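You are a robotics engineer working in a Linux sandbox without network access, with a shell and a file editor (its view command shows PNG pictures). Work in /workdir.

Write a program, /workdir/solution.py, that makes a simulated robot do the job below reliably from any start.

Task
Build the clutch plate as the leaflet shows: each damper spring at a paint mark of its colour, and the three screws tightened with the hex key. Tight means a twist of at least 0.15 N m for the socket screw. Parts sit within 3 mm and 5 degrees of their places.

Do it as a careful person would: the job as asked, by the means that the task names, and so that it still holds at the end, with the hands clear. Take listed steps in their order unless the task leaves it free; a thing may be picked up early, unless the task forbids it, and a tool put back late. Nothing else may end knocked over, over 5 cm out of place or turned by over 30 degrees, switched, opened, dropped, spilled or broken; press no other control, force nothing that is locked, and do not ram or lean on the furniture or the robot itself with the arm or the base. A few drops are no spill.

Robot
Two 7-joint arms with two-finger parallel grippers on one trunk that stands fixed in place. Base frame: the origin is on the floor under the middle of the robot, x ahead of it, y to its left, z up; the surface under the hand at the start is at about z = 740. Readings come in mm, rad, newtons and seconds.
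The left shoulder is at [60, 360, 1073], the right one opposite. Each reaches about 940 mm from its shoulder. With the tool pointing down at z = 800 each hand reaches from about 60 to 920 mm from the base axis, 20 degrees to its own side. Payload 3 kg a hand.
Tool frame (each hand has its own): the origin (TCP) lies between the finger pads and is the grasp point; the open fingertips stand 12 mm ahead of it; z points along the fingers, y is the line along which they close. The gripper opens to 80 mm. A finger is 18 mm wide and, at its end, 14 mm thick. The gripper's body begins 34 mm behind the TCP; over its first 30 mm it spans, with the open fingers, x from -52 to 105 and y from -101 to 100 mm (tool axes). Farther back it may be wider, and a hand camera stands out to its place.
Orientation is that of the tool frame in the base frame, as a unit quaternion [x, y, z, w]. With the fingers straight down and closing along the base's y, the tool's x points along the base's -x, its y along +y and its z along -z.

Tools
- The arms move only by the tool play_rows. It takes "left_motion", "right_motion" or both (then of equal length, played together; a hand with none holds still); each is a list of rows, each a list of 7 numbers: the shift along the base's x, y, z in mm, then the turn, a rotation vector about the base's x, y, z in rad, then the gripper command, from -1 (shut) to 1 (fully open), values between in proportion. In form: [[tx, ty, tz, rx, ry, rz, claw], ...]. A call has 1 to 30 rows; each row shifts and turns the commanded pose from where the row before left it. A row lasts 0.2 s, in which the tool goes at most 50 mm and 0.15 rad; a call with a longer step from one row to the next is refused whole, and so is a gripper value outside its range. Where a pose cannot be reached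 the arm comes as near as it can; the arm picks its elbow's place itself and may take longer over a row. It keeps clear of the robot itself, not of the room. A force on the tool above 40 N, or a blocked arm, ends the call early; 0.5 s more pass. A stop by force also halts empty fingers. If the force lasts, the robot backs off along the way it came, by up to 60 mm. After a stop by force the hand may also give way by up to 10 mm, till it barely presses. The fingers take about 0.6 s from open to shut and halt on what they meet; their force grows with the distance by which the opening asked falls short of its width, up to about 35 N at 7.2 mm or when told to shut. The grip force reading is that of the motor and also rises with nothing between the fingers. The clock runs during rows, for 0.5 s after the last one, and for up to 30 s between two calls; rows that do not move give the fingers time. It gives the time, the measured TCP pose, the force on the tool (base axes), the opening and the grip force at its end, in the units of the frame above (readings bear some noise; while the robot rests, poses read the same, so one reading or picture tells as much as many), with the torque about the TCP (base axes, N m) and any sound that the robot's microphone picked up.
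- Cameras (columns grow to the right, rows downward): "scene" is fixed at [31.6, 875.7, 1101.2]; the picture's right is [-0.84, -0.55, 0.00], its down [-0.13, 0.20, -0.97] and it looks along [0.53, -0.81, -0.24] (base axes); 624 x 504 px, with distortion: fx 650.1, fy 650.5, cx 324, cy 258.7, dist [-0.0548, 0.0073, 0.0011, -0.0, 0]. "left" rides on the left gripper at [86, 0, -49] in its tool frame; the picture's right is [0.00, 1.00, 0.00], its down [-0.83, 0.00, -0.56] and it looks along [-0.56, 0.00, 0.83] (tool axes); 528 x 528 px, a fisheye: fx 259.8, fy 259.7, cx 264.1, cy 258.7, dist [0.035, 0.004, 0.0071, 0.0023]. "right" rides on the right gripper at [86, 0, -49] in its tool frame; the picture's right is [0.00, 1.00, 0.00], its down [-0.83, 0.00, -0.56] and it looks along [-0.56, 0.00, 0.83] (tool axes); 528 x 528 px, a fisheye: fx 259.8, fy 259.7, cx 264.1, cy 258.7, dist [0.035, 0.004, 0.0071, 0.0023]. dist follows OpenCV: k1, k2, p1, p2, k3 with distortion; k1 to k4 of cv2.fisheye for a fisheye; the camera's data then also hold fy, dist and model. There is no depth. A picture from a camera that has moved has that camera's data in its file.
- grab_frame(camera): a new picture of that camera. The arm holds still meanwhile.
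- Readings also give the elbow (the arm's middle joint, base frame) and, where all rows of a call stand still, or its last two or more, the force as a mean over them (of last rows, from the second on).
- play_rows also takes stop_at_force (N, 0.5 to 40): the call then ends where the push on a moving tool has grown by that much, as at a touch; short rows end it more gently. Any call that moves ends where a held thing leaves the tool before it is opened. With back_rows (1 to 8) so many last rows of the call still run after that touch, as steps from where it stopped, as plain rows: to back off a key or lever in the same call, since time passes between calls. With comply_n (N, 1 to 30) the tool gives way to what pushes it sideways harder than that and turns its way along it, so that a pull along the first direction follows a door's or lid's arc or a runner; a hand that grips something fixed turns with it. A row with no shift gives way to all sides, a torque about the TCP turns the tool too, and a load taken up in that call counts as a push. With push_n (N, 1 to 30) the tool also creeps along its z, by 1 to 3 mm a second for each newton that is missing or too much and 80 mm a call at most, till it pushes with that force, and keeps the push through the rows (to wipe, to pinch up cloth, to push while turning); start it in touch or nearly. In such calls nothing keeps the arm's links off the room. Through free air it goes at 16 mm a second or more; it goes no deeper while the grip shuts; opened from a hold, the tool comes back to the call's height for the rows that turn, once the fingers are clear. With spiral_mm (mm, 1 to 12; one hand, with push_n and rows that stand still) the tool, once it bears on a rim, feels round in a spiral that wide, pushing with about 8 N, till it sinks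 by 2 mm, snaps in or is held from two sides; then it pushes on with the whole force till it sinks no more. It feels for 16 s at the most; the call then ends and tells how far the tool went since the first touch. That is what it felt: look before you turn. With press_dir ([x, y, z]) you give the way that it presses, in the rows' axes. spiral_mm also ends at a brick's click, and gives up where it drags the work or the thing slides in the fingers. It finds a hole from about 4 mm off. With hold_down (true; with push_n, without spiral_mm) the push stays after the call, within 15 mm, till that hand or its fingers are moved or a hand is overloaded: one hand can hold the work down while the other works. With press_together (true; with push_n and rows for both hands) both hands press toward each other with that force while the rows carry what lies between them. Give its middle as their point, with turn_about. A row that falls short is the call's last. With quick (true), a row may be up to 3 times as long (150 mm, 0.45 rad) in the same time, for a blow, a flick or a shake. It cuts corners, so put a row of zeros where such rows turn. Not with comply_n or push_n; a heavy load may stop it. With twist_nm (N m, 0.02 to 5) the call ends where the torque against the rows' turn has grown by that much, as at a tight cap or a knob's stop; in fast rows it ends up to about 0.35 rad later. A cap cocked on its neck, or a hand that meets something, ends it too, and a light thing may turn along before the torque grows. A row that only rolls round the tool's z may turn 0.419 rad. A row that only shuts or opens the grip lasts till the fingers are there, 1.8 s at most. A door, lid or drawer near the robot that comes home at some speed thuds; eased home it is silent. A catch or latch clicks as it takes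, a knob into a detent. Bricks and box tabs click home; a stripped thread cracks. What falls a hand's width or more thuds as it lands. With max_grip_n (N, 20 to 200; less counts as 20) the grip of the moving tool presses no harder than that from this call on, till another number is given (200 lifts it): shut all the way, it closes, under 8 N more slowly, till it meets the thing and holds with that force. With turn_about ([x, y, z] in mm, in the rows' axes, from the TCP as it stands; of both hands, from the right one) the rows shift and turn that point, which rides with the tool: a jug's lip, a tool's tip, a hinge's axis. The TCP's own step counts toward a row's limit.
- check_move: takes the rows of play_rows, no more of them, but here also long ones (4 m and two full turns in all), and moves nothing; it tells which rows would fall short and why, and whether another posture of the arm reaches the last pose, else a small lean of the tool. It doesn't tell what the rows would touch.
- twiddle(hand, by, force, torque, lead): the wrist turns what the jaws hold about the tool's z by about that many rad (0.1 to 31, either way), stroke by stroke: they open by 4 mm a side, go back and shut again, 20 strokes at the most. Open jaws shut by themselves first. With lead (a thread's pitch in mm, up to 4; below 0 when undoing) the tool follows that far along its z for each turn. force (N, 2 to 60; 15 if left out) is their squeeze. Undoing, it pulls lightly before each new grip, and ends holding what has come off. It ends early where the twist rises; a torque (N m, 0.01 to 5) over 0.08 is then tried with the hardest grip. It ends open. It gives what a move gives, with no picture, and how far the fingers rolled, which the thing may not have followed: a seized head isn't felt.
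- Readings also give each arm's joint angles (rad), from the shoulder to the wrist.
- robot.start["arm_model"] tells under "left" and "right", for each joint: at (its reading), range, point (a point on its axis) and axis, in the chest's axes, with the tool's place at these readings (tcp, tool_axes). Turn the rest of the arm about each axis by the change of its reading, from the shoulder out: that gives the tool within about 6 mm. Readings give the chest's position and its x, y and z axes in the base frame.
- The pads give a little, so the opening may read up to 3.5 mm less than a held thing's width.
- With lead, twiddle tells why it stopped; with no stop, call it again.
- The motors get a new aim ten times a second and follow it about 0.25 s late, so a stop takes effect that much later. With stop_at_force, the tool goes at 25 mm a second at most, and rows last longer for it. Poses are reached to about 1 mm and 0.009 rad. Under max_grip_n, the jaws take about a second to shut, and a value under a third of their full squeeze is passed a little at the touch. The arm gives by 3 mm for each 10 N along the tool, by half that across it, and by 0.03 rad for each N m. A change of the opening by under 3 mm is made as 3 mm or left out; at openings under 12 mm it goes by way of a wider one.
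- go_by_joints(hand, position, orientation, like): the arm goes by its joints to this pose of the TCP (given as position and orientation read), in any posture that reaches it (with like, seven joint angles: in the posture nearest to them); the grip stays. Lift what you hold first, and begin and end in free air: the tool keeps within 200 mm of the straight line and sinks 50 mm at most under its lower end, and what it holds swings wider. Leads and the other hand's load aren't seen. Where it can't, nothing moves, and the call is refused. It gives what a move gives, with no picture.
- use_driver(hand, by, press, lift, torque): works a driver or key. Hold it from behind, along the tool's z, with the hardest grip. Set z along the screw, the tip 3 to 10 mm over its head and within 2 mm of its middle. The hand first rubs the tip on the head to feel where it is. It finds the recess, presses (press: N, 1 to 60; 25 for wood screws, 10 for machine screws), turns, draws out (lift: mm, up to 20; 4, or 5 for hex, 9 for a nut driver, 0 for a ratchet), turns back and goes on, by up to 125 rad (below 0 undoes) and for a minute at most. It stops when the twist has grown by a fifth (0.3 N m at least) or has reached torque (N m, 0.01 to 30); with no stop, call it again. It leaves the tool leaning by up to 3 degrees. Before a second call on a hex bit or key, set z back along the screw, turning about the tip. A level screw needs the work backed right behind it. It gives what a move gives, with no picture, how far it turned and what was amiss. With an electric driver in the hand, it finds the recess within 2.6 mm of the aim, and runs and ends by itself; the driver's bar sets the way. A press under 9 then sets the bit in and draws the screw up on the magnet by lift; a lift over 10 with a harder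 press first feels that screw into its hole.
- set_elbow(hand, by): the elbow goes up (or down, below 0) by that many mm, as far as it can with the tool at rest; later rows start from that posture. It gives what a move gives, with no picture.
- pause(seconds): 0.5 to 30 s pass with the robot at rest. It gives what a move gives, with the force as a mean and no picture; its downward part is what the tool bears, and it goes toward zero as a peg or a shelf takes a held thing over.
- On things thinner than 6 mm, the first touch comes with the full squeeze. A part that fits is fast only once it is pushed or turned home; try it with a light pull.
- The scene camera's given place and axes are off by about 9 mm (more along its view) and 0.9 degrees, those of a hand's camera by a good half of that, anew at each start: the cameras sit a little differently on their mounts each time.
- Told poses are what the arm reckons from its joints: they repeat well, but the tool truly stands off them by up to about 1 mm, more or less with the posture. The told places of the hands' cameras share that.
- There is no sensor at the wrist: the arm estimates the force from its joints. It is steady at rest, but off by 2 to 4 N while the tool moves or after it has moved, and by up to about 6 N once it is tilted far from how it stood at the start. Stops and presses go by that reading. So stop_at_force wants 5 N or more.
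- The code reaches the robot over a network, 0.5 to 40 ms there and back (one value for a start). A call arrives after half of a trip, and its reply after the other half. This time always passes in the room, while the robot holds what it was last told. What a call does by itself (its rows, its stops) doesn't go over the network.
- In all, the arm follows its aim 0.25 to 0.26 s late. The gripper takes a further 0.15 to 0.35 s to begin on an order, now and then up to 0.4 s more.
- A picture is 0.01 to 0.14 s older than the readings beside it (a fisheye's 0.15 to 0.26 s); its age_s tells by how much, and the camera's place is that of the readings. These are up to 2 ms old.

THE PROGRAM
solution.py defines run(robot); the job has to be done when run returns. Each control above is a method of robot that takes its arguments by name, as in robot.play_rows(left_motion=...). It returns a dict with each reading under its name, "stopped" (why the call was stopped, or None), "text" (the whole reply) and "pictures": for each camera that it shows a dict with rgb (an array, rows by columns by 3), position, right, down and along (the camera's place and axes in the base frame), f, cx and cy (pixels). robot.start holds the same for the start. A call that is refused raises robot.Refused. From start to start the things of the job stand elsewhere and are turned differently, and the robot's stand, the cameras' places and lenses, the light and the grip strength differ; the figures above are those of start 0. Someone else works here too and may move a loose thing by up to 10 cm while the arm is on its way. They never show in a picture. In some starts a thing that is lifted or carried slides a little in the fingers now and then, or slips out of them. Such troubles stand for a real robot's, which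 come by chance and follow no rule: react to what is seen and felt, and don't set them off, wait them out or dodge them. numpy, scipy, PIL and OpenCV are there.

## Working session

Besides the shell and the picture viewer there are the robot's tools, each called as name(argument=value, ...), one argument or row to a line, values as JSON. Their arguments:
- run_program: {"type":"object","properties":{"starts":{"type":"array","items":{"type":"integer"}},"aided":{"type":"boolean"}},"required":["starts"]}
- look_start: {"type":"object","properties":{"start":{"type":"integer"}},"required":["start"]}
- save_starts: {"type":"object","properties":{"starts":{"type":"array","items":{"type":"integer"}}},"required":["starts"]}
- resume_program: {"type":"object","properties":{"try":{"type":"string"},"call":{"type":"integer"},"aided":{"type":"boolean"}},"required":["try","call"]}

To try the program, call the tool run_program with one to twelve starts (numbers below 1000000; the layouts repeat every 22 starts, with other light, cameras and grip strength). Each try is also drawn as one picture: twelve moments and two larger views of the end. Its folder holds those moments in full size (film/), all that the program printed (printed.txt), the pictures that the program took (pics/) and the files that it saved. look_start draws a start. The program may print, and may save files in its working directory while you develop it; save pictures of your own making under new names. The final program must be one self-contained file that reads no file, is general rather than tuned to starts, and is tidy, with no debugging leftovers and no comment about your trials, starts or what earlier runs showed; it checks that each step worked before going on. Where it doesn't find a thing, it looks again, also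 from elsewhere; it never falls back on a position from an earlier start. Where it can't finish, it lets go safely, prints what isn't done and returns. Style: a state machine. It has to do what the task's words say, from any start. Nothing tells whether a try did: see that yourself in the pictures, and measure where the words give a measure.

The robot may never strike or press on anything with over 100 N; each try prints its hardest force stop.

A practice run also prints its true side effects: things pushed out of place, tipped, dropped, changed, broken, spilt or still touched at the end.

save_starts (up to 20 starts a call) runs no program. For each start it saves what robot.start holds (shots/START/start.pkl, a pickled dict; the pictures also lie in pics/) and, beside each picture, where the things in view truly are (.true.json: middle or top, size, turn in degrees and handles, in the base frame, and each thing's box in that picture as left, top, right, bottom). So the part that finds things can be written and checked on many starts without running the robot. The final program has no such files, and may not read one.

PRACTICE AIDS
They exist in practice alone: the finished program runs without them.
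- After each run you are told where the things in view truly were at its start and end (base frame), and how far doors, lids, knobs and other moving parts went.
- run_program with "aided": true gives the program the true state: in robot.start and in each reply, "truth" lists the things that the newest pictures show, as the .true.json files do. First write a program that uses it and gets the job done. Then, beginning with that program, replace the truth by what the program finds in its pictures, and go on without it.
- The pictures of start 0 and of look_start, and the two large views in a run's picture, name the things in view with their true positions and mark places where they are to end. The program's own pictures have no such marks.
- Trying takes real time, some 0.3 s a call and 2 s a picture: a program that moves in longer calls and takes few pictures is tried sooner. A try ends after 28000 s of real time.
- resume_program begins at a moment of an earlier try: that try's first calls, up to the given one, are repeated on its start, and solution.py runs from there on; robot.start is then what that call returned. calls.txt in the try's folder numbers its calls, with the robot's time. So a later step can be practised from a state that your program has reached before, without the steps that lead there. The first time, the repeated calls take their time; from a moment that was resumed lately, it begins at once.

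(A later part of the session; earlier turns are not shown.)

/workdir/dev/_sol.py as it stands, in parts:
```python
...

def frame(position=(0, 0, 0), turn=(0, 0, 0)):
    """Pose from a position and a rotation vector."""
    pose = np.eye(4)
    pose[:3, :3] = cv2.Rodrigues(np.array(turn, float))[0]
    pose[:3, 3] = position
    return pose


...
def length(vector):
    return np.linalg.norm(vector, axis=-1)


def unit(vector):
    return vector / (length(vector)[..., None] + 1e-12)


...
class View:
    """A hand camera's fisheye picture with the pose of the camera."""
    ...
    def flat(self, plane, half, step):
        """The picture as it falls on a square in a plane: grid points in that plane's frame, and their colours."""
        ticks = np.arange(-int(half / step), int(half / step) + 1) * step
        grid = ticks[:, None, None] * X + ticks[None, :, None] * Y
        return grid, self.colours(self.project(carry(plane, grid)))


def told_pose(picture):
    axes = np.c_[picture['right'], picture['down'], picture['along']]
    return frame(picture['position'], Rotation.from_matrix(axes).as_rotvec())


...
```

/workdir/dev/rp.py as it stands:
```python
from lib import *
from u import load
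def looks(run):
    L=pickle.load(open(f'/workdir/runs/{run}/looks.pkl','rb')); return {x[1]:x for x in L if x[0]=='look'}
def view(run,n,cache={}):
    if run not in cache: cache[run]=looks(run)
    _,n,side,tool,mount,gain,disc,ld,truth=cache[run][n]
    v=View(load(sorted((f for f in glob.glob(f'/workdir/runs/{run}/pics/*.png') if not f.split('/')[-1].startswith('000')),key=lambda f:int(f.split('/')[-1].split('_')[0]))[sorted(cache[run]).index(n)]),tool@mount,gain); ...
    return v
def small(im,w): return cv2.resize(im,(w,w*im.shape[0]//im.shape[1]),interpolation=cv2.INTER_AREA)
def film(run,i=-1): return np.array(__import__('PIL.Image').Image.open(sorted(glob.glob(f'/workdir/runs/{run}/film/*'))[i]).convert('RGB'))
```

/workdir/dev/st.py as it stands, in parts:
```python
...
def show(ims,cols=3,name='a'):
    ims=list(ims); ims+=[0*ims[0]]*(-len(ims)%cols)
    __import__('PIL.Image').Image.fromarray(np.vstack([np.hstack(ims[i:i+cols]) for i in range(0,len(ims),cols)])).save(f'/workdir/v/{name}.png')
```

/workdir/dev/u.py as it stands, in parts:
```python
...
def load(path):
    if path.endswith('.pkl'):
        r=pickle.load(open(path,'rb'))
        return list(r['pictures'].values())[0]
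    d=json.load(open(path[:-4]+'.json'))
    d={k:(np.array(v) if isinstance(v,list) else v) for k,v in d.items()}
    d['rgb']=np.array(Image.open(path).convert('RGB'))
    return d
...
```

run_program(
  starts=[396,397,398,399,400,401,402,403,404,405,406,407],
)

```text
start 396: the program ran to its end; ended at 1238 s after 877 calls; force stops 0; side effects: none; picture: runs/034_start396/film.png
truly, at the start (base frame, mm): splined hub middle [607.0, 332.0, 768.0], turned -90.0 degrees; damper cover middle [611.0, -266.0, 759.0], turned -179.0 degrees; friction washer middle [473.0, -120.0, 761.0], turned -90.0 degrees; friction washer middle [473.0, -270.0, 761.0], turned -90.0 degrees; blue preload ring middle [473.0, -195.0, 761.0], turned -90.0 degrees; red damper spring middle [560.0, 445.0, 762.0], turned -109.0 degrees; yellow damper spring middle [421.0, 405.0, 762.0], turned -90.0 degrees; red damper spring middle [472.0, 310.0, 762.0], turned -180.0 degrees; yellow damper spring middle [421.0, 337.0, 762.0], turned -90.0 degrees; red damper spring middle [483.0, 269.0, 762.0], turned -90.0 degrees; yellow damper spring middle [421.0, 269.0, 762.0], turned -90.0 degrees; socket screw middle [359.0, -36.0, 750.0], turned 148.0 degrees; socket screw middle [405.0, -158.0, 763.0], turned -90.0 degrees; socket screw middle [357.0, -198.0, 750.0], turned -165.0 degrees; long hex key middle [403.0, -280.0, 810.0], turned -90.0 degrees; clutch plate leaflet middle [836.0, 15.0, 873.0], turned -94.0 degrees
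truly, at the end (base frame, mm): splined hub middle [547.0, 70.0, 797.0], turned 150.0 degrees; damper cover middle [546.0, 70.0, 799.0], turned -90.0 degrees; friction washer middle [547.0, 70.0, 788.0], turned 161.0 degrees; blue preload ring middle [547.0, 70.0, 791.0], turned -99.0 degrees; red damper spring middle [547.0, 17.0, 784.0], turned -180.0 degrees; yellow damper spring middle [502.0, 43.0, 784.0], turned 120.0 degrees; red damper spring middle [592.0, 96.0, 784.0], turned 120.0 degrees; yellow damper spring middle [547.0, 121.0, 784.0], turned -180.0 degrees; red damper spring middle [502.0, 95.0, 784.0], turned 60.0 degrees; yellow damper spring middle [592.0, 44.0, 784.0], turned -120.0 degrees; socket screw middle [582.0, 131.0, 793.0], turned 74.0 degrees; socket screw middle [582.0, 9.0, 793.0], turned 83.0 degrees; socket screw middle [477.0, 69.0, 793.0], turned 124.0 degrees

start 397: the program ran to its end; ended at 1593 s after 1158 calls; force stops 0; side effects: none; picture: runs/034_start397/film.png
truly, at the start (base frame, mm): splined hub middle [515.0, 295.0, 768.0], turned 149.0 degrees; damper cover middle [507.0, -338.0, 759.0], turned -90.0 degrees; friction washer middle [373.0, -270.0, 761.0], turned -90.0 degrees; friction washer middle [373.0, -420.0, 761.0], turned -90.0 degrees; blue preload ring middle [373.0, -345.0, 761.0], turned -90.0 degrees; red damper spring middle [364.0, 219.0, 762.0], turned -13.0 degrees; yellow damper spring middle [313.0, 293.0, 762.0], turned 134.0 degrees; red damper spring middle [383.0, 187.0, 762.0], turned -90.0 degrees; yellow damper spring middle [321.0, 187.0, 762.0], turned -90.0 degrees; red damper spring middle [500.0, 150.0, 762.0], turned -157.0 degrees; yellow damper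 spring middle [321.0, 119.0, 762.0], turned -90.0 degrees; socket screw middle [305.0, -260.0, 763.0], turned -90.0 degrees; socket screw middle [252.0, -313.0, 746.0], turned -57.0 degrees; socket screw middle [305.0, -356.0, 763.0], turned -90.0 degrees; clutch plate leaflet middle [745.0, -94.0, 873.0], turned -86.0 degrees; long hex key middle [303.0, -430.0, 810.0], turned -90.0 degrees
truly, at the end (base frame, mm): splined hub middle [447.0, -80.0, 797.0], turned 30.0 degrees; damper cover middle [447.0, -79.0, 799.0], turned 30.0 degrees; red damper spring middle [492.0, -54.0, 784.0], turned -60.0 degrees; yellow damper spring middle [402.0, -106.0, 784.0], turned 120.0 degrees; red damper spring middle [402.0, -54.0, 784.0], turned -120.0 degrees; yellow damper spring middle [492.0, -106.0, 784.0], turned -120.0 degrees; red damper spring middle [447.0, -132.0, 784.0], turned -179.0 degrees; yellow damper spring middle [447.0, -28.0, 784.0], turned -180.0 degrees; socket screw middle [482.0, -19.0, 793.0], turned -114.0 degrees; socket screw middle [377.0, -80.0, 793.0], turned 118.0 degrees; socket screw middle [482.0, -140.0, 793.0], turned 45.0 degrees
Setback: the yellow spring is not where it was seen
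Setback: the hex key does not go in

start 398: the program ran to its end; ended at 1656 s after 1118 calls; force stops 0; side effects: none; picture: runs/034_start398/film.png
truly, at the start (base frame, mm): splined hub middle [794.0, 338.0, 768.0], turned -76.0 degrees; damper cover middle [807.0, -288.0, 759.0], turned -90.0 degrees; friction washer middle [673.0, -220.0, 761.0], turned -90.0 degrees; friction washer middle [673.0, -370.0, 761.0], turned -90.0 degrees; blue preload ring middle [673.0, -295.0, 761.0], turned -90.0 degrees; red damper spring middle [662.0, 347.0, 762.0], turned 120.0 degrees; yellow damper spring middle [661.0, 285.0, 762.0], turned -72.0 degrees; red damper spring middle [683.0, 237.0, 762.0], turned -90.0 degrees; yellow damper spring middle [588.0, 220.0, 762.0], turned 111.0 degrees; red damper spring middle [683.0, 169.0, 762.0], turned -90.0 degrees; yellow damper spring middle [621.0, 169.0, 762.0], turned -90.0 degrees; socket screw middle [605.0, -210.0, 763.0], turned -90.0 degrees; socket screw middle [605.0, -258.0, 763.0], turned -90.0 degrees; socket screw middle [552.0, -286.0, 746.0], turned -124.0 degrees; long hex key middle [603.0, -380.0, 810.0], turned -90.0 degrees; lined clutch disc middle [747.0, -30.0, 788.0], turned -90.0 degrees
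truly, at the end (base frame, mm): splined hub middle [748.0, -30.0, 797.0], turned -90.0 degrees; damper cover middle [748.0, -30.0, 799.0], turned -90.0 degrees; red damper spring middle [792.0, -4.0, 784.0], turned -60.0 degrees; yellow damper spring middle [703.0, -56.0, 784.0], turned -60.0 degrees; red damper spring middle [747.0, -82.0, 784.0], turned 0.0 degrees; yellow damper spring middle [793.0, -56.0, 784.0], turned -120.0 degrees; red damper spring middle [702.0, -4.0, 784.0], turned 60.0 degrees; yellow damper spring middle [748.0, 22.0, 784.0], turned 0.0 degrees; socket screw middle [677.0, -30.0, 793.0], turned 51.0 degrees; socket screw middle [782.0, -90.0, 793.0], turned -150.0 degrees; socket screw middle [782.0, 31.0, 793.0], turned -94.0 degrees
Setback: the right arm was stopped on its way
Setback: the right arm was stopped on its way
Setback: no hex key is within reach

start 399: the program ran to its end; ended at 1370 s after 967 calls; force stops 0; side effects: none; picture: runs/034_start399/film.png
truly, at the start (base frame, mm): splined hub middle [604.0, 408.0, 768.0], turned -142.0 degrees; damper cover middle [557.0, -188.0, 759.0], turned -90.0 degrees; friction washer middle [423.0, -120.0, 761.0], turned -90.0 degrees; friction washer middle [423.0, -270.0, 761.0], turned -90.0 degrees; blue preload ring middle [423.0, -195.0, 761.0], turned -90.0 degrees; red damper spring middle [412.0, 440.0, 762.0], turned -12.0 degrees; yellow damper spring middle [312.0, 511.0, 750.0], turned 34.0 degrees; red damper spring middle [433.0, 337.0, 762.0], turned -90.0 degrees; yellow damper spring middle [371.0, 337.0, 762.0], turned -90.0 degrees; red damper spring middle [433.0, 269.0, 762.0], turned -90.0 degrees; yellow damper spring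 middle [371.0, 269.0, 762.0], turned -90.0 degrees; socket screw middle [355.0, -110.0, 763.0], turned -90.0 degrees; socket screw middle [311.0, -134.0, 750.0], turned 176.0 degrees; socket screw middle [317.0, -195.0, 747.0], turned -84.0 degrees; lined clutch disc middle [497.0, 70.0, 788.0], turned -90.0 degrees; clutch plate leaflet middle [795.0, 53.0, 873.0], turned -93.0 degrees
truly, at the end (base frame, mm): splined hub middle [497.0, 70.0, 797.0], turned 30.0 degrees; damper cover middle [497.0, 70.0, 799.0], turned -90.0 degrees; red damper spring middle [543.0, 96.0, 784.0], turned -60.0 degrees; yellow damper spring middle [497.0, 122.0, 784.0], turned 0.0 degrees; red damper spring middle [452.0, 96.0, 784.0], turned -120.0 degrees; yellow damper spring middle [542.0, 43.0, 784.0], turned -120.0 degrees; red damper spring middle [497.0, 18.0, 784.0], turned 0.0 degrees; yellow damper spring middle [452.0, 44.0, 784.0], turned -60.0 degrees; socket screw middle [532.0, 9.0, 793.0], turned 48.0 degrees; socket screw middle [532.0, 131.0, 793.0], turned 46.0 degrees; socket screw middle [427.0, 70.0, 793.0], turned 25.0 degrees
Setback: the left arm did not get to its place

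start 400: the program ran to its end; ended at 1454 s after 1011 calls; force stops 0; side effects: none; picture: runs/034_start400/film.png
truly, at the start (base frame, mm): splined hub middle [561.0, 420.0, 768.0], turned 177.0 degrees; damper cover middle [557.0, -188.0, 759.0], turned -90.0 degrees; friction washer middle [423.0, -120.0, 761.0], turned -90.0 degrees; friction washer middle [423.0, -270.0, 761.0], turned -90.0 degrees; blue preload ring middle [423.0, -195.0, 761.0], turned -90.0 degrees; red damper spring middle [476.0, 428.0, 762.0], turned -85.0 degrees; yellow damper spring middle [387.0, 453.0, 762.0], turned -62.0 degrees; red damper spring middle [433.0, 337.0, 762.0], turned -90.0 degrees; yellow damper spring middle [399.0, 391.0, 762.0], turned -48.0 degrees; red damper spring middle [525.0, 247.0, 762.0], turned -44.0 degrees; yellow damper spring middle [371.0, 269.0, 762.0], turned -90.0 degrees; socket screw middle [355.0, -110.0, 763.0], turned -90.0 degrees; socket screw middle [372.0, -149.0, 758.0], turned 21.0 degrees; socket screw middle [336.0, -210.0, 758.0], turned 145.0 degrees; long hex key middle [353.0, -280.0, 810.0], turned -90.0 degrees; lined clutch disc middle [497.0, 70.0, 788.0], turned -90.0 degrees
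truly, at the end (base frame, mm): splined hub middle [497.0, 70.0, 797.0], turned 150.0 degrees; damper cover middle [498.0, 70.0, 799.0], turned 30.0 degrees; red damper spring middle [543.0, 96.0, 784.0], turned 120.0 degrees; yellow damper spring middle [497.0, 122.0, 784.0], turned 180.0 degrees; red damper spring middle [452.0, 96.0, 784.0], turned 60.0 degrees; yellow damper spring middle [452.0, 43.0, 784.0], turned -60.0 degrees; red damper spring middle [497.0, 18.0, 784.0], turned 180.0 degrees; yellow damper spring middle [542.0, 43.0, 784.0], turned 60.0 degrees; socket screw middle [532.0, 9.0, 793.0], turned 30.0 degrees; socket screw middle [532.0, 130.0, 793.0], turned -74.0 degrees; socket screw middle [427.0, 70.0, 793.0], turned -170.0 degrees
Setback: the left arm was stopped on its way
Setback: the left arm did not get to its place
Setback: the right arm did not get to its place
Setback: the left arm was stopped on its way

start 401: the program ran to its end; ended at 1517 s after 1033 calls; force stops 0; side effects: none; picture: runs/034_start401/film.png
truly, at the start (base frame, mm): splined hub middle [607.0, 332.0, 768.0], turned -90.0 degrees; damper cover middle [663.0, -269.0, 759.0], turned 47.0 degrees; friction washer middle [473.0, -120.0, 761.0], turned -90.0 degrees; friction washer middle [473.0, -270.0, 761.0], turned -90.0 degrees; blue preload ring middle [473.0, -195.0, 761.0], turned -90.0 degrees; red damper spring middle [541.0, 445.0, 762.0], turned -149.0 degrees; yellow damper spring middle [463.0, 514.0, 750.0], turned -10.0 degrees; red damper spring middle [483.0, 337.0, 762.0], turned -90.0 degrees; yellow damper spring middle [439.0, 369.0, 762.0], turned 8.0 degrees; red damper spring middle [483.0, 269.0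, 762.0], turned -90.0 degrees; yellow damper spring middle [421.0, 269.0, 762.0], turned -90.0 degrees; socket screw middle [365.0, -47.0, 749.0], turned -180.0 degrees; socket screw middle [361.0, -137.0, 746.0], turned 157.0 degrees; socket screw middle [424.0, -210.0, 758.0], turned -9.0 degrees; long hex key middle [403.0, -280.0, 810.0], turned -90.0 degrees; lined clutch disc middle [547.0, 70.0, 788.0], turned -90.0 degrees
truly, at the end (base frame, mm): splined hub middle [547.0, 70.0, 797.0], turned -90.0 degrees; damper cover middle [547.0, 70.0, 799.0], turned 30.0 degrees; friction washer middle [547.0, 70.0, 788.0], turned 18.0 degrees; red damper spring middle [547.0, 18.0, 784.0], turned 180.0 degrees; yellow damper spring middle [592.0, 44.0, 784.0], turned 60.0 degrees; red damper spring middle [502.0, 96.0, 784.0], turned 60.0 degrees; yellow damper spring middle [502.0, 44.0, 784.0], turned -60.0 degrees; red damper spring middle [592.0, 96.0, 784.0], turned -59.0 degrees; yellow damper spring middle [547.0, 122.0, 784.0], turned 180.0 degrees; socket screw middle [582.0, 9.0, 793.0], turned 39.0 degrees; socket screw middle [477.0, 70.0, 793.0], turned 26.0 degrees; socket screw middle [582.0, 131.0, 793.0], turned 105.0 degrees
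Setback: the right arm did not get to its place
Setback: the right arm was stopped on its way

start 402: the program ran to its end; ended at 1308 s after 942 calls; force stops 0; side effects: none; picture: runs/034_start402/film.png
truly, at the start (base frame, mm): splined hub middle [757.0, 182.0, 768.0], turned -90.0 degrees; damper cover middle [783.0, -423.0, 759.0], turned 99.0 degrees; friction washer middle [623.0, -270.0, 761.0], turned -90.0 degrees; friction washer middle [623.0, -420.0, 761.0], turned -90.0 degrees; blue preload ring middle [623.0, -345.0, 761.0], turned -90.0 degrees; red damper spring middle [708.0, 404.0, 750.0], turned -1.0 degrees; yellow damper spring middle [590.0, 294.0, 762.0], turned -129.0 degrees; red damper spring middle [633.0, 187.0, 762.0], turned -90.0 degrees; yellow damper spring middle [571.0, 187.0, 762.0], turned -90.0 degrees; red damper spring middle [633.0, 119.0, 762.0], turned -90.0 degrees; yellow damper spring middle [571.0, 119.0, 762.0], turned -90.0 degrees; socket screw middle [526.0, -259.0, 758.0], turned -15.0 degrees; socket screw middle [555.0, -308.0, 763.0], turned -90.0 degrees; socket screw middle [555.0, -356.0, 763.0], turned -90.0 degrees; long hex key middle [553.0, -430.0, 810.0], turned -90.0 degrees; lined clutch disc middle [697.0, -80.0, 788.0], turned -90.0 degrees
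truly, at the end (base frame, mm): splined hub middle [697.0, -80.0, 797.0], turned 150.0 degrees; damper cover middle [698.0, -79.0, 799.0], turned 150.0 degrees; friction washer middle [698.0, -79.0, 788.0], turned 140.0 degrees; blue preload ring middle [698.0, -80.0, 791.0], turned -2.0 degrees; red damper spring middle [743.0, -54.0, 784.0], turned -60.0 degrees; yellow damper spring middle [652.0, -106.0, 784.0], turned -60.0 degrees; red damper spring middle [652.0, -53.0, 784.0], turned -120.0 degrees; yellow damper spring middle [742.0, -105.0, 784.0], turned -120.0 degrees; red damper spring middle [698.0, -132.0, 784.0], turned 0.0 degrees; yellow damper spring middle [697.0, -28.0, 784.0], turned 0.0 degrees; socket screw middle [732.0, -19.0, 793.0], turned -75.0 degrees; socket screw middle [627.0, -80.0, 793.0], turned -115.0 degrees; socket screw middle [732.0, -140.0, 793.0], turned -10.0 degrees
Setback: the red spring is not where it was seen
Setback: the left arm did not get to its place
Setback: the left arm was stopped on its way

start 403: the program ran to its end; ended at 1390 s after 949 calls; force stops 0; side effects: none; picture: runs/034_start403/film.png
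truly, at the start (base frame, mm): splined hub middle [609.0, 405.0, 768.0], turned -93.0 degrees; damper cover middle [610.0, -269.0, 759.0], turned 94.0 degrees; friction washer middle [423.0, -120.0, 761.0], turned -90.0 degrees; friction washer middle [423.0, -270.0, 761.0], turned -90.0 degrees; blue preload ring middle [423.0, -195.0, 761.0], turned -90.0 degrees; red damper spring middle [460.0, 437.0, 762.0], turned -126.0 degrees; yellow damper spring middle [339.0, 389.0, 762.0], turned -31.0 degrees; red damper spring middle [500.0, 288.0, 762.0], turned -54.0 degrees; yellow damper spring middle [326.0, 316.0, 762.0], turned 159.0 degrees; red damper spring middle [433.0, 269.0, 762.0], turned -90.0 degrees; yellow damper spring middle [371.0, 269.0, 762.0], turned -90.0 degrees; socket screw middle [318.0, -88.0, 750.0], turned 166.0 degrees; socket screw middle [355.0, -158.0, 763.0], turned -90.0 degrees; socket screw middle [300.0, -251.0, 746.0], turned 59.0 degrees; long hex key middle [353.0, -280.0, 810.0], turned -90.0 degrees; lined clutch disc middle [497.0, 70.0, 788.0], turned -90.0 degrees
truly, at the end (base frame, mm): splined hub middle [497.0, 70.0, 797.0], turned -90.0 degrees; damper cover middle [497.0, 70.0, 799.0], turned 150.0 degrees; red damper spring middle [543.0, 96.0, 784.0], turned 120.0 degrees; yellow damper spring middle [452.0, 44.0, 784.0], turned -60.0 degrees; red damper spring middle [497.0, 18.0, 784.0], turned -180.0 degrees; yellow damper spring middle [497.0, 122.0, 784.0], turned 0.0 degrees; red damper spring middle [452.0, 96.0, 784.0], turned 60.0 degrees; yellow damper spring middle [542.0, 44.0, 784.0], turned -120.0 degrees; socket screw middle [532.0, 131.0, 793.0], turned 60.0 degrees; socket screw middle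 [532.0, 10.0, 793.0], turned 9.0 degrees; socket screw middle [427.0, 70.0, 793.0], turned -179.0 degrees
Setback: the right arm did not get to its place

start 404: the program ran to its end; ended at 1298 s after 979 calls; force stops 0; side effects: none; picture: runs/034_start404/film.png
truly, at the start (base frame, mm): splined hub middle [557.0, 282.0, 768.0], turned -90.0 degrees; damper cover middle [582.0, -335.0, 759.0], turned 75.0 degrees; friction washer middle [423.0, -170.0, 761.0], turned -90.0 degrees; friction washer middle [423.0, -320.0, 761.0], turned -90.0 degrees; blue preload ring middle [423.0, -245.0, 761.0], turned -90.0 degrees; red damper spring middle [502.0, 412.0, 762.0], turned -171.0 degrees; yellow damper spring middle [372.0, 400.0, 762.0], turned -121.0 degrees; red damper spring middle [401.0, 337.0, 762.0], turned 29.0 degrees; yellow damper spring middle [333.0, 335.0, 762.0], turned -105.0 degrees; red damper spring middle [431.0, 248.0, 762.0], turned 96.0 degrees; yellow damper spring middle [328.0, 266.0, 762.0], turned -97.0 degrees; socket screw middle [320.0, -79.0, 750.0], turned -117.0 degrees; socket screw middle [355.0, -208.0, 763.0], turned -90.0 degrees; socket screw middle [355.0, -256.0, 763.0], turned -90.0 degrees; lined clutch disc middle [497.0, 20.0, 788.0], turned -90.0 degrees; clutch job board middle [485.0, 20.0, 761.0], turned -90.0 degrees
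truly, at the end (base frame, mm): splined hub middle [497.0, 20.0, 797.0], turned -90.0 degrees; damper cover middle [498.0, 20.0, 799.0], turned 30.0 degrees; friction washer middle [497.0, 20.0, 788.0], turned -60.0 degrees; red damper spring middle [452.0, 46.0, 784.0], turned 60.0 degrees; yellow damper spring middle [542.0, -6.0, 784.0], turned -121.0 degrees; red damper spring middle [542.0, 46.0, 784.0], turned 120.0 degrees; yellow damper spring middle [497.0, 71.0, 784.0], turned 180.0 degrees; red damper spring middle [497.0, -32.0, 784.0], turned 0.0 degrees; yellow damper spring middle [452.0, -6.0, 784.0], turned -60.0 degrees; socket screw middle [427.0, 20.0, 793.0], turned 103.0 degrees; socket screw middle [532.0, 81.0, 793.0], turned 178.0 degrees; socket screw middle [532.0, -41.0, 793.0], turned -155.0 degrees
Setback: the red spring is not where it was seen
Setback: the left arm did not get to its place
Setback: the red spring does not sit rightly

start 405: the program ran to its end; ended at 1402 s after 947 calls; force stops 0; side effects: none; picture: runs/034_start405/film.png
truly, at the start (base frame, mm): splined hub middle [577.0, 271.0, 768.0], turned -170.0 degrees; damper cover middle [584.0, -434.0, 759.0], turned -91.0 degrees; friction washer middle [423.0, -270.0, 761.0], turned -90.0 degrees; friction washer middle [423.0, -420.0, 761.0], turned -90.0 degrees; blue preload ring middle [423.0, -345.0, 761.0], turned -90.0 degrees; red damper spring middle [433.0, 255.0, 762.0], turned -90.0 degrees; yellow damper spring middle [401.0, 307.0, 762.0], turned 156.0 degrees; red damper spring middle [433.0, 187.0, 762.0], turned -90.0 degrees; yellow damper spring middle [344.0, 200.0, 762.0], turned -129.0 degrees; red damper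 spring middle [496.0, 120.0, 762.0], turned 80.0 degrees; yellow damper spring middle [371.0, 119.0, 762.0], turned -90.0 degrees; socket screw middle [303.0, -282.0, 746.0], turned -148.0 degrees; socket screw middle [355.0, -308.0, 763.0], turned -90.0 degrees; socket screw middle [298.0, -336.0, 746.0], turned 23.0 degrees; long hex key middle [353.0, -430.0, 810.0], turned -90.0 degrees; lined clutch disc middle [497.0, -80.0, 788.0], turned -90.0 degrees
truly, at the end (base frame, mm): splined hub middle [497.0, -80.0, 797.0], turned 30.0 degrees; damper cover middle [498.0, -80.0, 799.0], turned 30.0 degrees; blue preload ring middle [497.0, -80.0, 791.0], turned 113.0 degrees; red damper spring middle [452.0, -54.0, 784.0], turned 60.0 degrees; yellow damper spring middle [542.0, -106.0, 784.0], turned -120.0 degrees; red damper spring middle [497.0, -132.0, 784.0], turned 0.0 degrees; yellow damper spring middle [497.0, -28.0, 784.0], turned 180.0 degrees; red damper spring middle [543.0, -54.0, 784.0], turned 120.0 degrees; yellow damper spring middle [453.0, -106.0, 784.0], turned 120.0 degrees; socket screw middle [532.0, -140.0, 793.0], turned 63.0 degrees; socket screw middle [532.0, -19.0, 793.0], turned -133.0 degrees; socket screw middle [427.0, -80.0, 793.0], turned -75.0 degrees

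start 406: the program ran to its end; ended at 1401 s after 977 calls; force stops 0; side effects: none; picture: runs/034_start406/film.png
truly, at the start (base frame, mm): splined hub middle [557.0, 182.0, 768.0], turned -90.0 degrees; damper cover middle [610.0, -410.0, 759.0], turned -77.0 degrees; friction washer middle [423.0, -270.0, 761.0], turned -90.0 degrees; friction washer middle [423.0, -420.0, 761.0], turned -90.0 degrees; blue preload ring middle [423.0, -345.0, 761.0], turned -90.0 degrees; red damper spring middle [514.0, 292.0, 762.0], turned 72.0 degrees; yellow damper spring middle [405.0, 319.0, 762.0], turned 164.0 degrees; red damper spring middle [427.0, 214.0, 762.0], turned 159.0 degrees; yellow damper spring middle [371.0, 187.0, 762.0], turned -90.0 degrees; red damper spring middle [433.0, 119.0, 762.0], turned -90.0 degrees; yellow damper spring middle [371.0, 119.0, 762.0], turned -90.0 degrees; socket screw middle [314.0, -208.0, 750.0], turned 135.0 degrees; socket screw middle [316.0, -267.0, 746.0], turned -177.0 degrees; socket screw middle [355.0, -356.0, 763.0], turned -90.0 degrees; lined clutch disc middle [497.0, -80.0, 788.0], turned -90.0 degrees; long hex key middle [353.0, -430.0, 810.0], turned -90.0 degrees
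truly, at the end (base frame, mm): splined hub middle [497.0, -80.0, 797.0], turned 150.0 degrees; damper cover middle [497.0, -80.0, 799.0], turned 30.0 degrees; blue preload ring middle [497.0, -80.0, 791.0], turned 119.0 degrees; red damper spring middle [453.0, -54.0, 784.0], turned 60.0 degrees; yellow damper spring middle [497.0, -28.0, 784.0], turned 180.0 degrees; red damper spring middle [496.0, -132.0, 784.0], turned 180.0 degrees; yellow damper spring middle [542.0, -106.0, 784.0], turned 60.0 degrees; red damper spring middle [543.0, -54.0, 784.0], turned -60.0 degrees; yellow damper spring middle [452.0, -106.0, 784.0], turned 119.0 degrees; socket screw middle [427.0, -80.0, 793.0], turned -100.0 degrees; socket screw middle [532.0, -141.0, 793.0], turned -50.0 degrees; socket screw middle [532.0, -19.0, 793.0], turned -158.0 degrees

start 407: the program ran to its end; ended at 1318 s after 916 calls; force stops 0; side effects: none; picture: runs/034_start407/film.png
truly, at the start (base frame, mm): splined hub middle [703.0, 352.0, 768.0], turned -150.0 degrees; damper cover middle [688.0, -323.0, 759.0], turned 2.0 degrees; friction washer middle [523.0, -170.0, 761.0], turned -90.0 degrees; friction washer middle [523.0, -320.0, 761.0], turned -90.0 degrees; blue preload ring middle [523.0, -245.0, 761.0], turned -90.0 degrees; red damper spring middle [533.0, 355.0, 762.0], turned -90.0 degrees; yellow damper spring middle [468.0, 397.0, 762.0], turned -91.0 degrees; red damper spring middle [533.0, 287.0, 762.0], turned -90.0 degrees; yellow damper spring middle [454.0, 312.0, 762.0], turned 159.0 degrees; red damper spring middle [533.0, 219.0, 762.0], turned -90.0 degrees; yellow damper spring middle [471.0, 219.0, 762.0], turned -90.0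 degrees; socket screw middle [417.0, -187.0, 746.0], turned -41.0 degrees; socket screw middle [467.0, -221.0, 758.0], turned 111.0 degrees; socket screw middle [455.0, -256.0, 763.0], turned -90.0 degrees; long hex key middle [453.0, -330.0, 810.0], turned -90.0 degrees; lined clutch disc middle [597.0, 20.0, 788.0], turned -90.0 degrees
truly, at the end (base frame, mm): splined hub middle [597.0, 20.0, 797.0], turned 150.0 degrees; damper cover middle [598.0, 21.0, 799.0], turned 30.0 degrees; friction washer middle [597.0, 21.0, 788.0], turned 157.0 degrees; blue preload ring middle [598.0, 20.0, 791.0], turned 169.0 degrees; red damper spring middle [552.0, 46.0, 784.0], turned 59.0 degrees; yellow damper spring middle [597.0, 72.0, 784.0], turned 0.0 degrees; red damper spring middle [597.0, -32.0, 784.0], turned 0.0 degrees; yellow damper spring middle [642.0, -6.0, 784.0], turned -120.0 degrees; red damper spring middle [642.0, 47.0, 784.0], turned 120.0 degrees; yellow damper spring middle [552.0, -6.0, 784.0], turned 120.0 degrees; socket screw middle [632.0, -41.0, 793.0], turned 54.0 degrees; socket screw middle [632.0, 81.0, 793.0], turned 34.0 degrees; socket screw middle [527.0, 20.0, 793.0], turned -132.0 degrees
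Setback: the hub is not where it was seen
```

```bash
cd /workdir; cmp solution.py dev/final_v12.py && echo same_as_final; for d in runs/034_*; do cmp -s $d/solution.py solution.py && echo -n "ok "; done; echo; ls runs/034_start398 runs/034_start398/film; ls runs/034_start398/pics | tail -4; tail -3 runs/034_start398/calls.txt; cut -d' ' -f4- runs/034_*/calls.txt | sort | uniq -c | sort -rn | head
```

```text
same_as_final
ok ok ok ok ok ok ok ok ok ok ok ok 
runs/034_start398:
calls.txt
film
film.png
pics
printed.txt
solution.py

runs/034_start398/film:
00_0s.png
01_51s.png
02_101s.png
03_157s.png
04_254s.png
05_396s.png
06_608s.png
07_750s.png
08_924s.png
09_1136s.png
10_1400s.png
11_1656s.png
983_right.json
983_right.png
987_right.json
987_right.png
1116 1653.3 s pause
1117 1653.3 s grab_frame
1118 1656.2 s go_by_joints
   6849 play_rows
   1819 pause
   1799 grab_frame
   1404 go_by_joints
```

View /workdir/runs/034_start398/film.png

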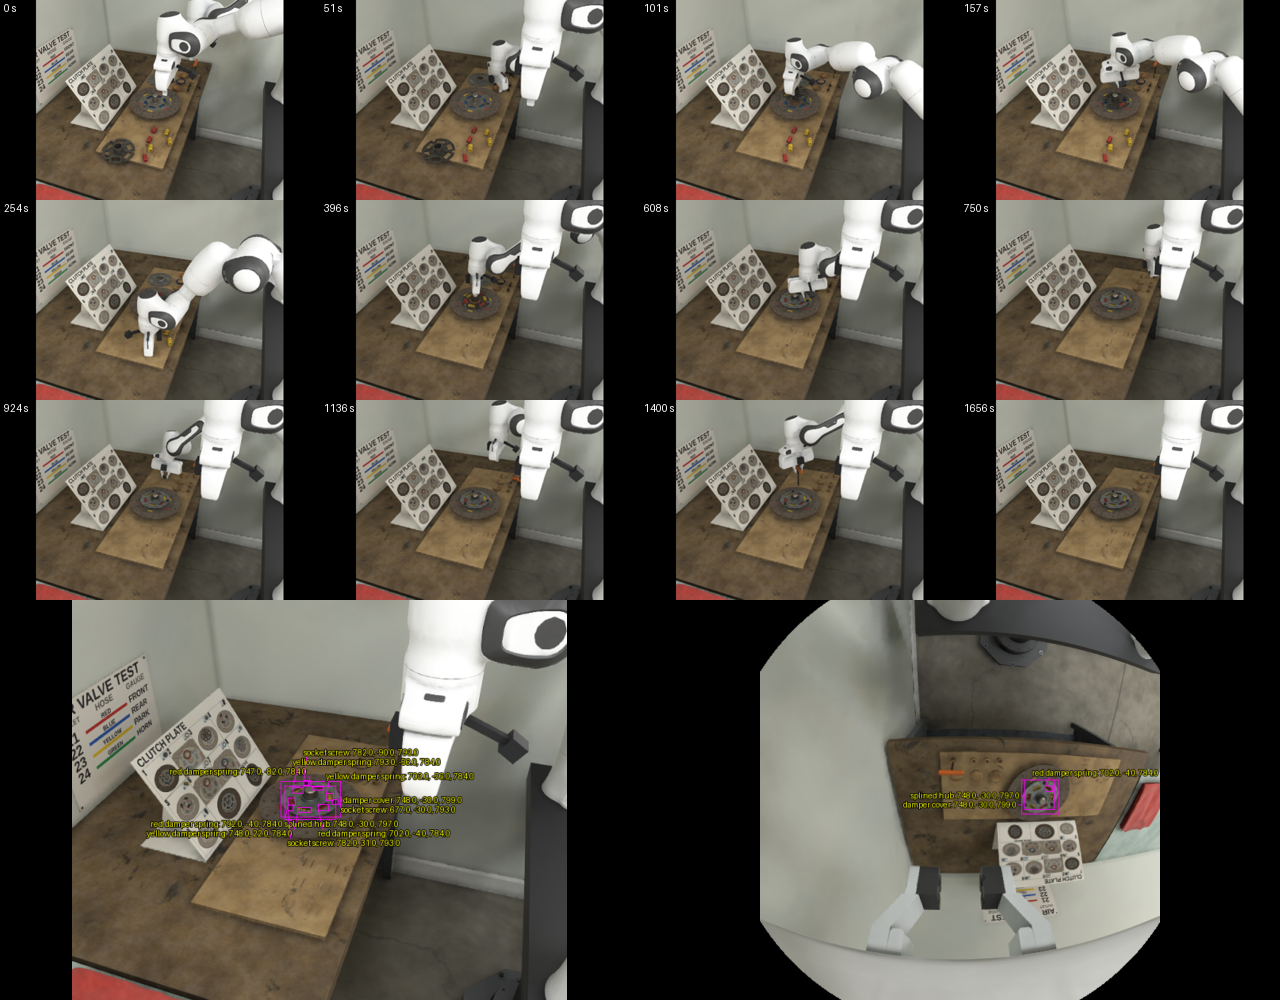

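```bash
cd /workdir/dev; export OMP_NUM_THREADS=1; cat > t115.py <<'E'
from st import *
C={396:(547,70),397:(447,-80),398:(747,-30),399:(497,70),400:(497,70),401:(547,70),402:(697,-80),403:(497,70),404:(497,20),405:(497,-80),406:(497,-80),407:(597,20)}
plates,keys=[],[]
for s,c in C.items():
    fs=sorted(glob.glob(f'/workdir/runs/034_start{s}/pics/*t.png'),key=lambda f:int(f.split('/')[-1].split('_')[0]))
    def get(f):
        p=load(f); return View(p,told_pose(p))
    best=None
    for f in fs[len(fs)//2:]:
        p=json.load(open(f[:-3]+'json')); p=p.get('camera',p); e=np.array(p['position']); d=np.r_[c,790]-e
        if e[2]>930 and unit(d)@p['along']>0.93 and length(d)<330: best=f
    v=get(best); g,col=v.flat(frame((*c,785)),115,0.72); im=gam(np.clip(col[:320,:320],0,255).astype(np.uint8),0.65).copy()
    cv2.putText(im,f'{s} #{best.split("/")[-1][:-10]}',(4,16),0,0.55,(255,255,255),2); plates.append(cv2.resize(im,(320,320)))
    im=cv2.resize(np.clip(get(fs[-1]).lens['rgb'],0,255).astype(np.uint8),(320,320)); im=gam(im,0.7).copy(); cv2.putText(im,str(s),(4,16),0,0.55,(255,255,255),2); keys.append(im)
show(plates,4,'a'); show(keys,4,'b')
E
timeout 100 python3 t115.py
```

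```text
(no output)
```

View /workdir/v/a.png

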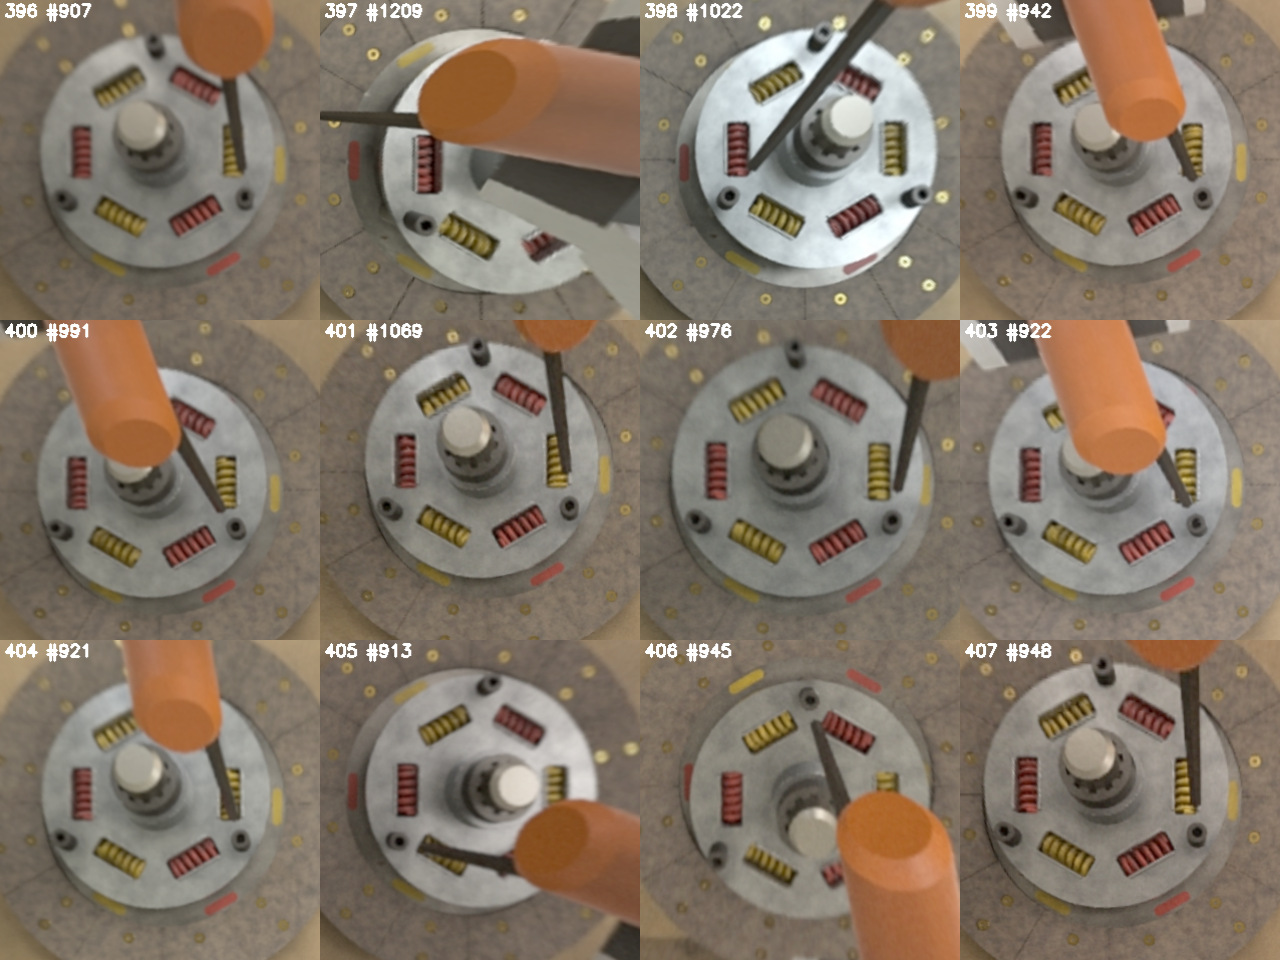

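View /workdir/v/b.png

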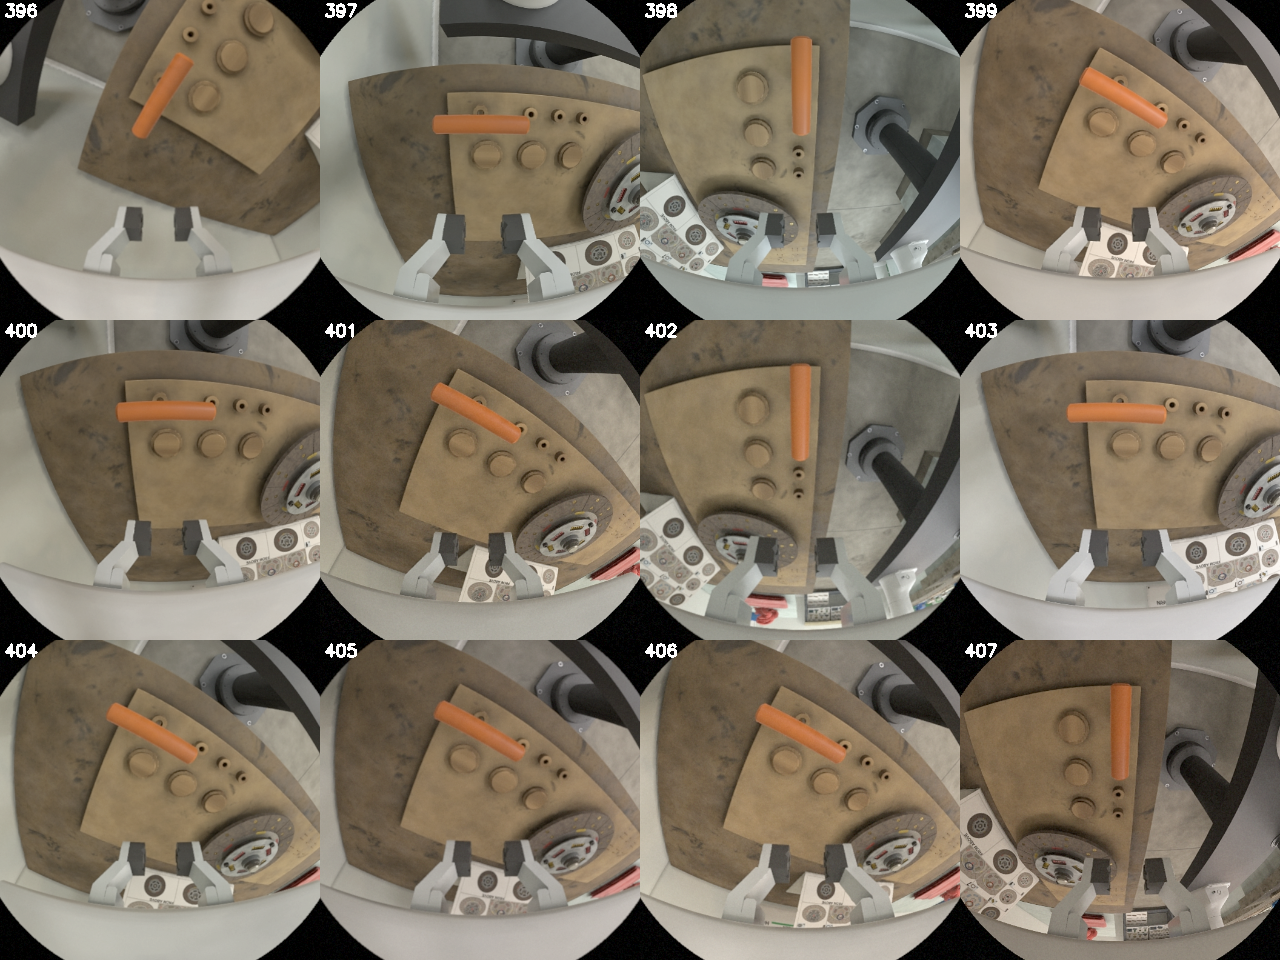

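```bash
cd /workdir/dev; export OMP_NUM_THREADS=1; cat > t116.py <<'E'
from st import *
from PIL import Image
ims=[]
for s in range(396,408):
    d=f'/workdir/runs/034_start{s}'
    calls=[l.split() for l in open(d+'/calls.txt')]; msgs=[l[9:].strip() for l in open(d+'/printed.txt') if l.startswith('Setback')]
    fs=sorted((f for f in glob.glob(d+'/pics/*.png') if not f.split('/')[-1].startswith('000')),key=lambda f:int(f.split('/')[-1].split('_')[0]))
    rec=[i for i,c in enumerate(calls[:-1]) if c[3]=='pause' and calls[i+1][3]!='grab_frame']
    print(s,len(rec),len(msgs))
    for i,m in zip(rec,msgs):
        if 'seen' in m or 'rightly' in m: continue
        k=sum(c[3]=='grab_frame' for c in calls[:i])
        for j,t in ((k-1,f'{s} {m[4:]}'),(k,'after'),(k+1,'after+1')):
            im=gam(np.array(Image.open(fs[j]).convert('RGB'))[90:440,90:440],0.7); im=cv2.resize(im,(250,250),interpolation=cv2.INTER_AREA); cv2.putText(im,t[:34],(2,13),0,0.42,(0,255,255),1); ims.append(im)
show(ims,6,'a')
E
timeout 100 python3 t116.py
```

```text
396 0 0
397 2 2
398 3 3
399 1 1
400 4 4
401 2 2
402 3 3
403 1 1
404 3 3
405 0 0
406 0 0
407 1 1
```

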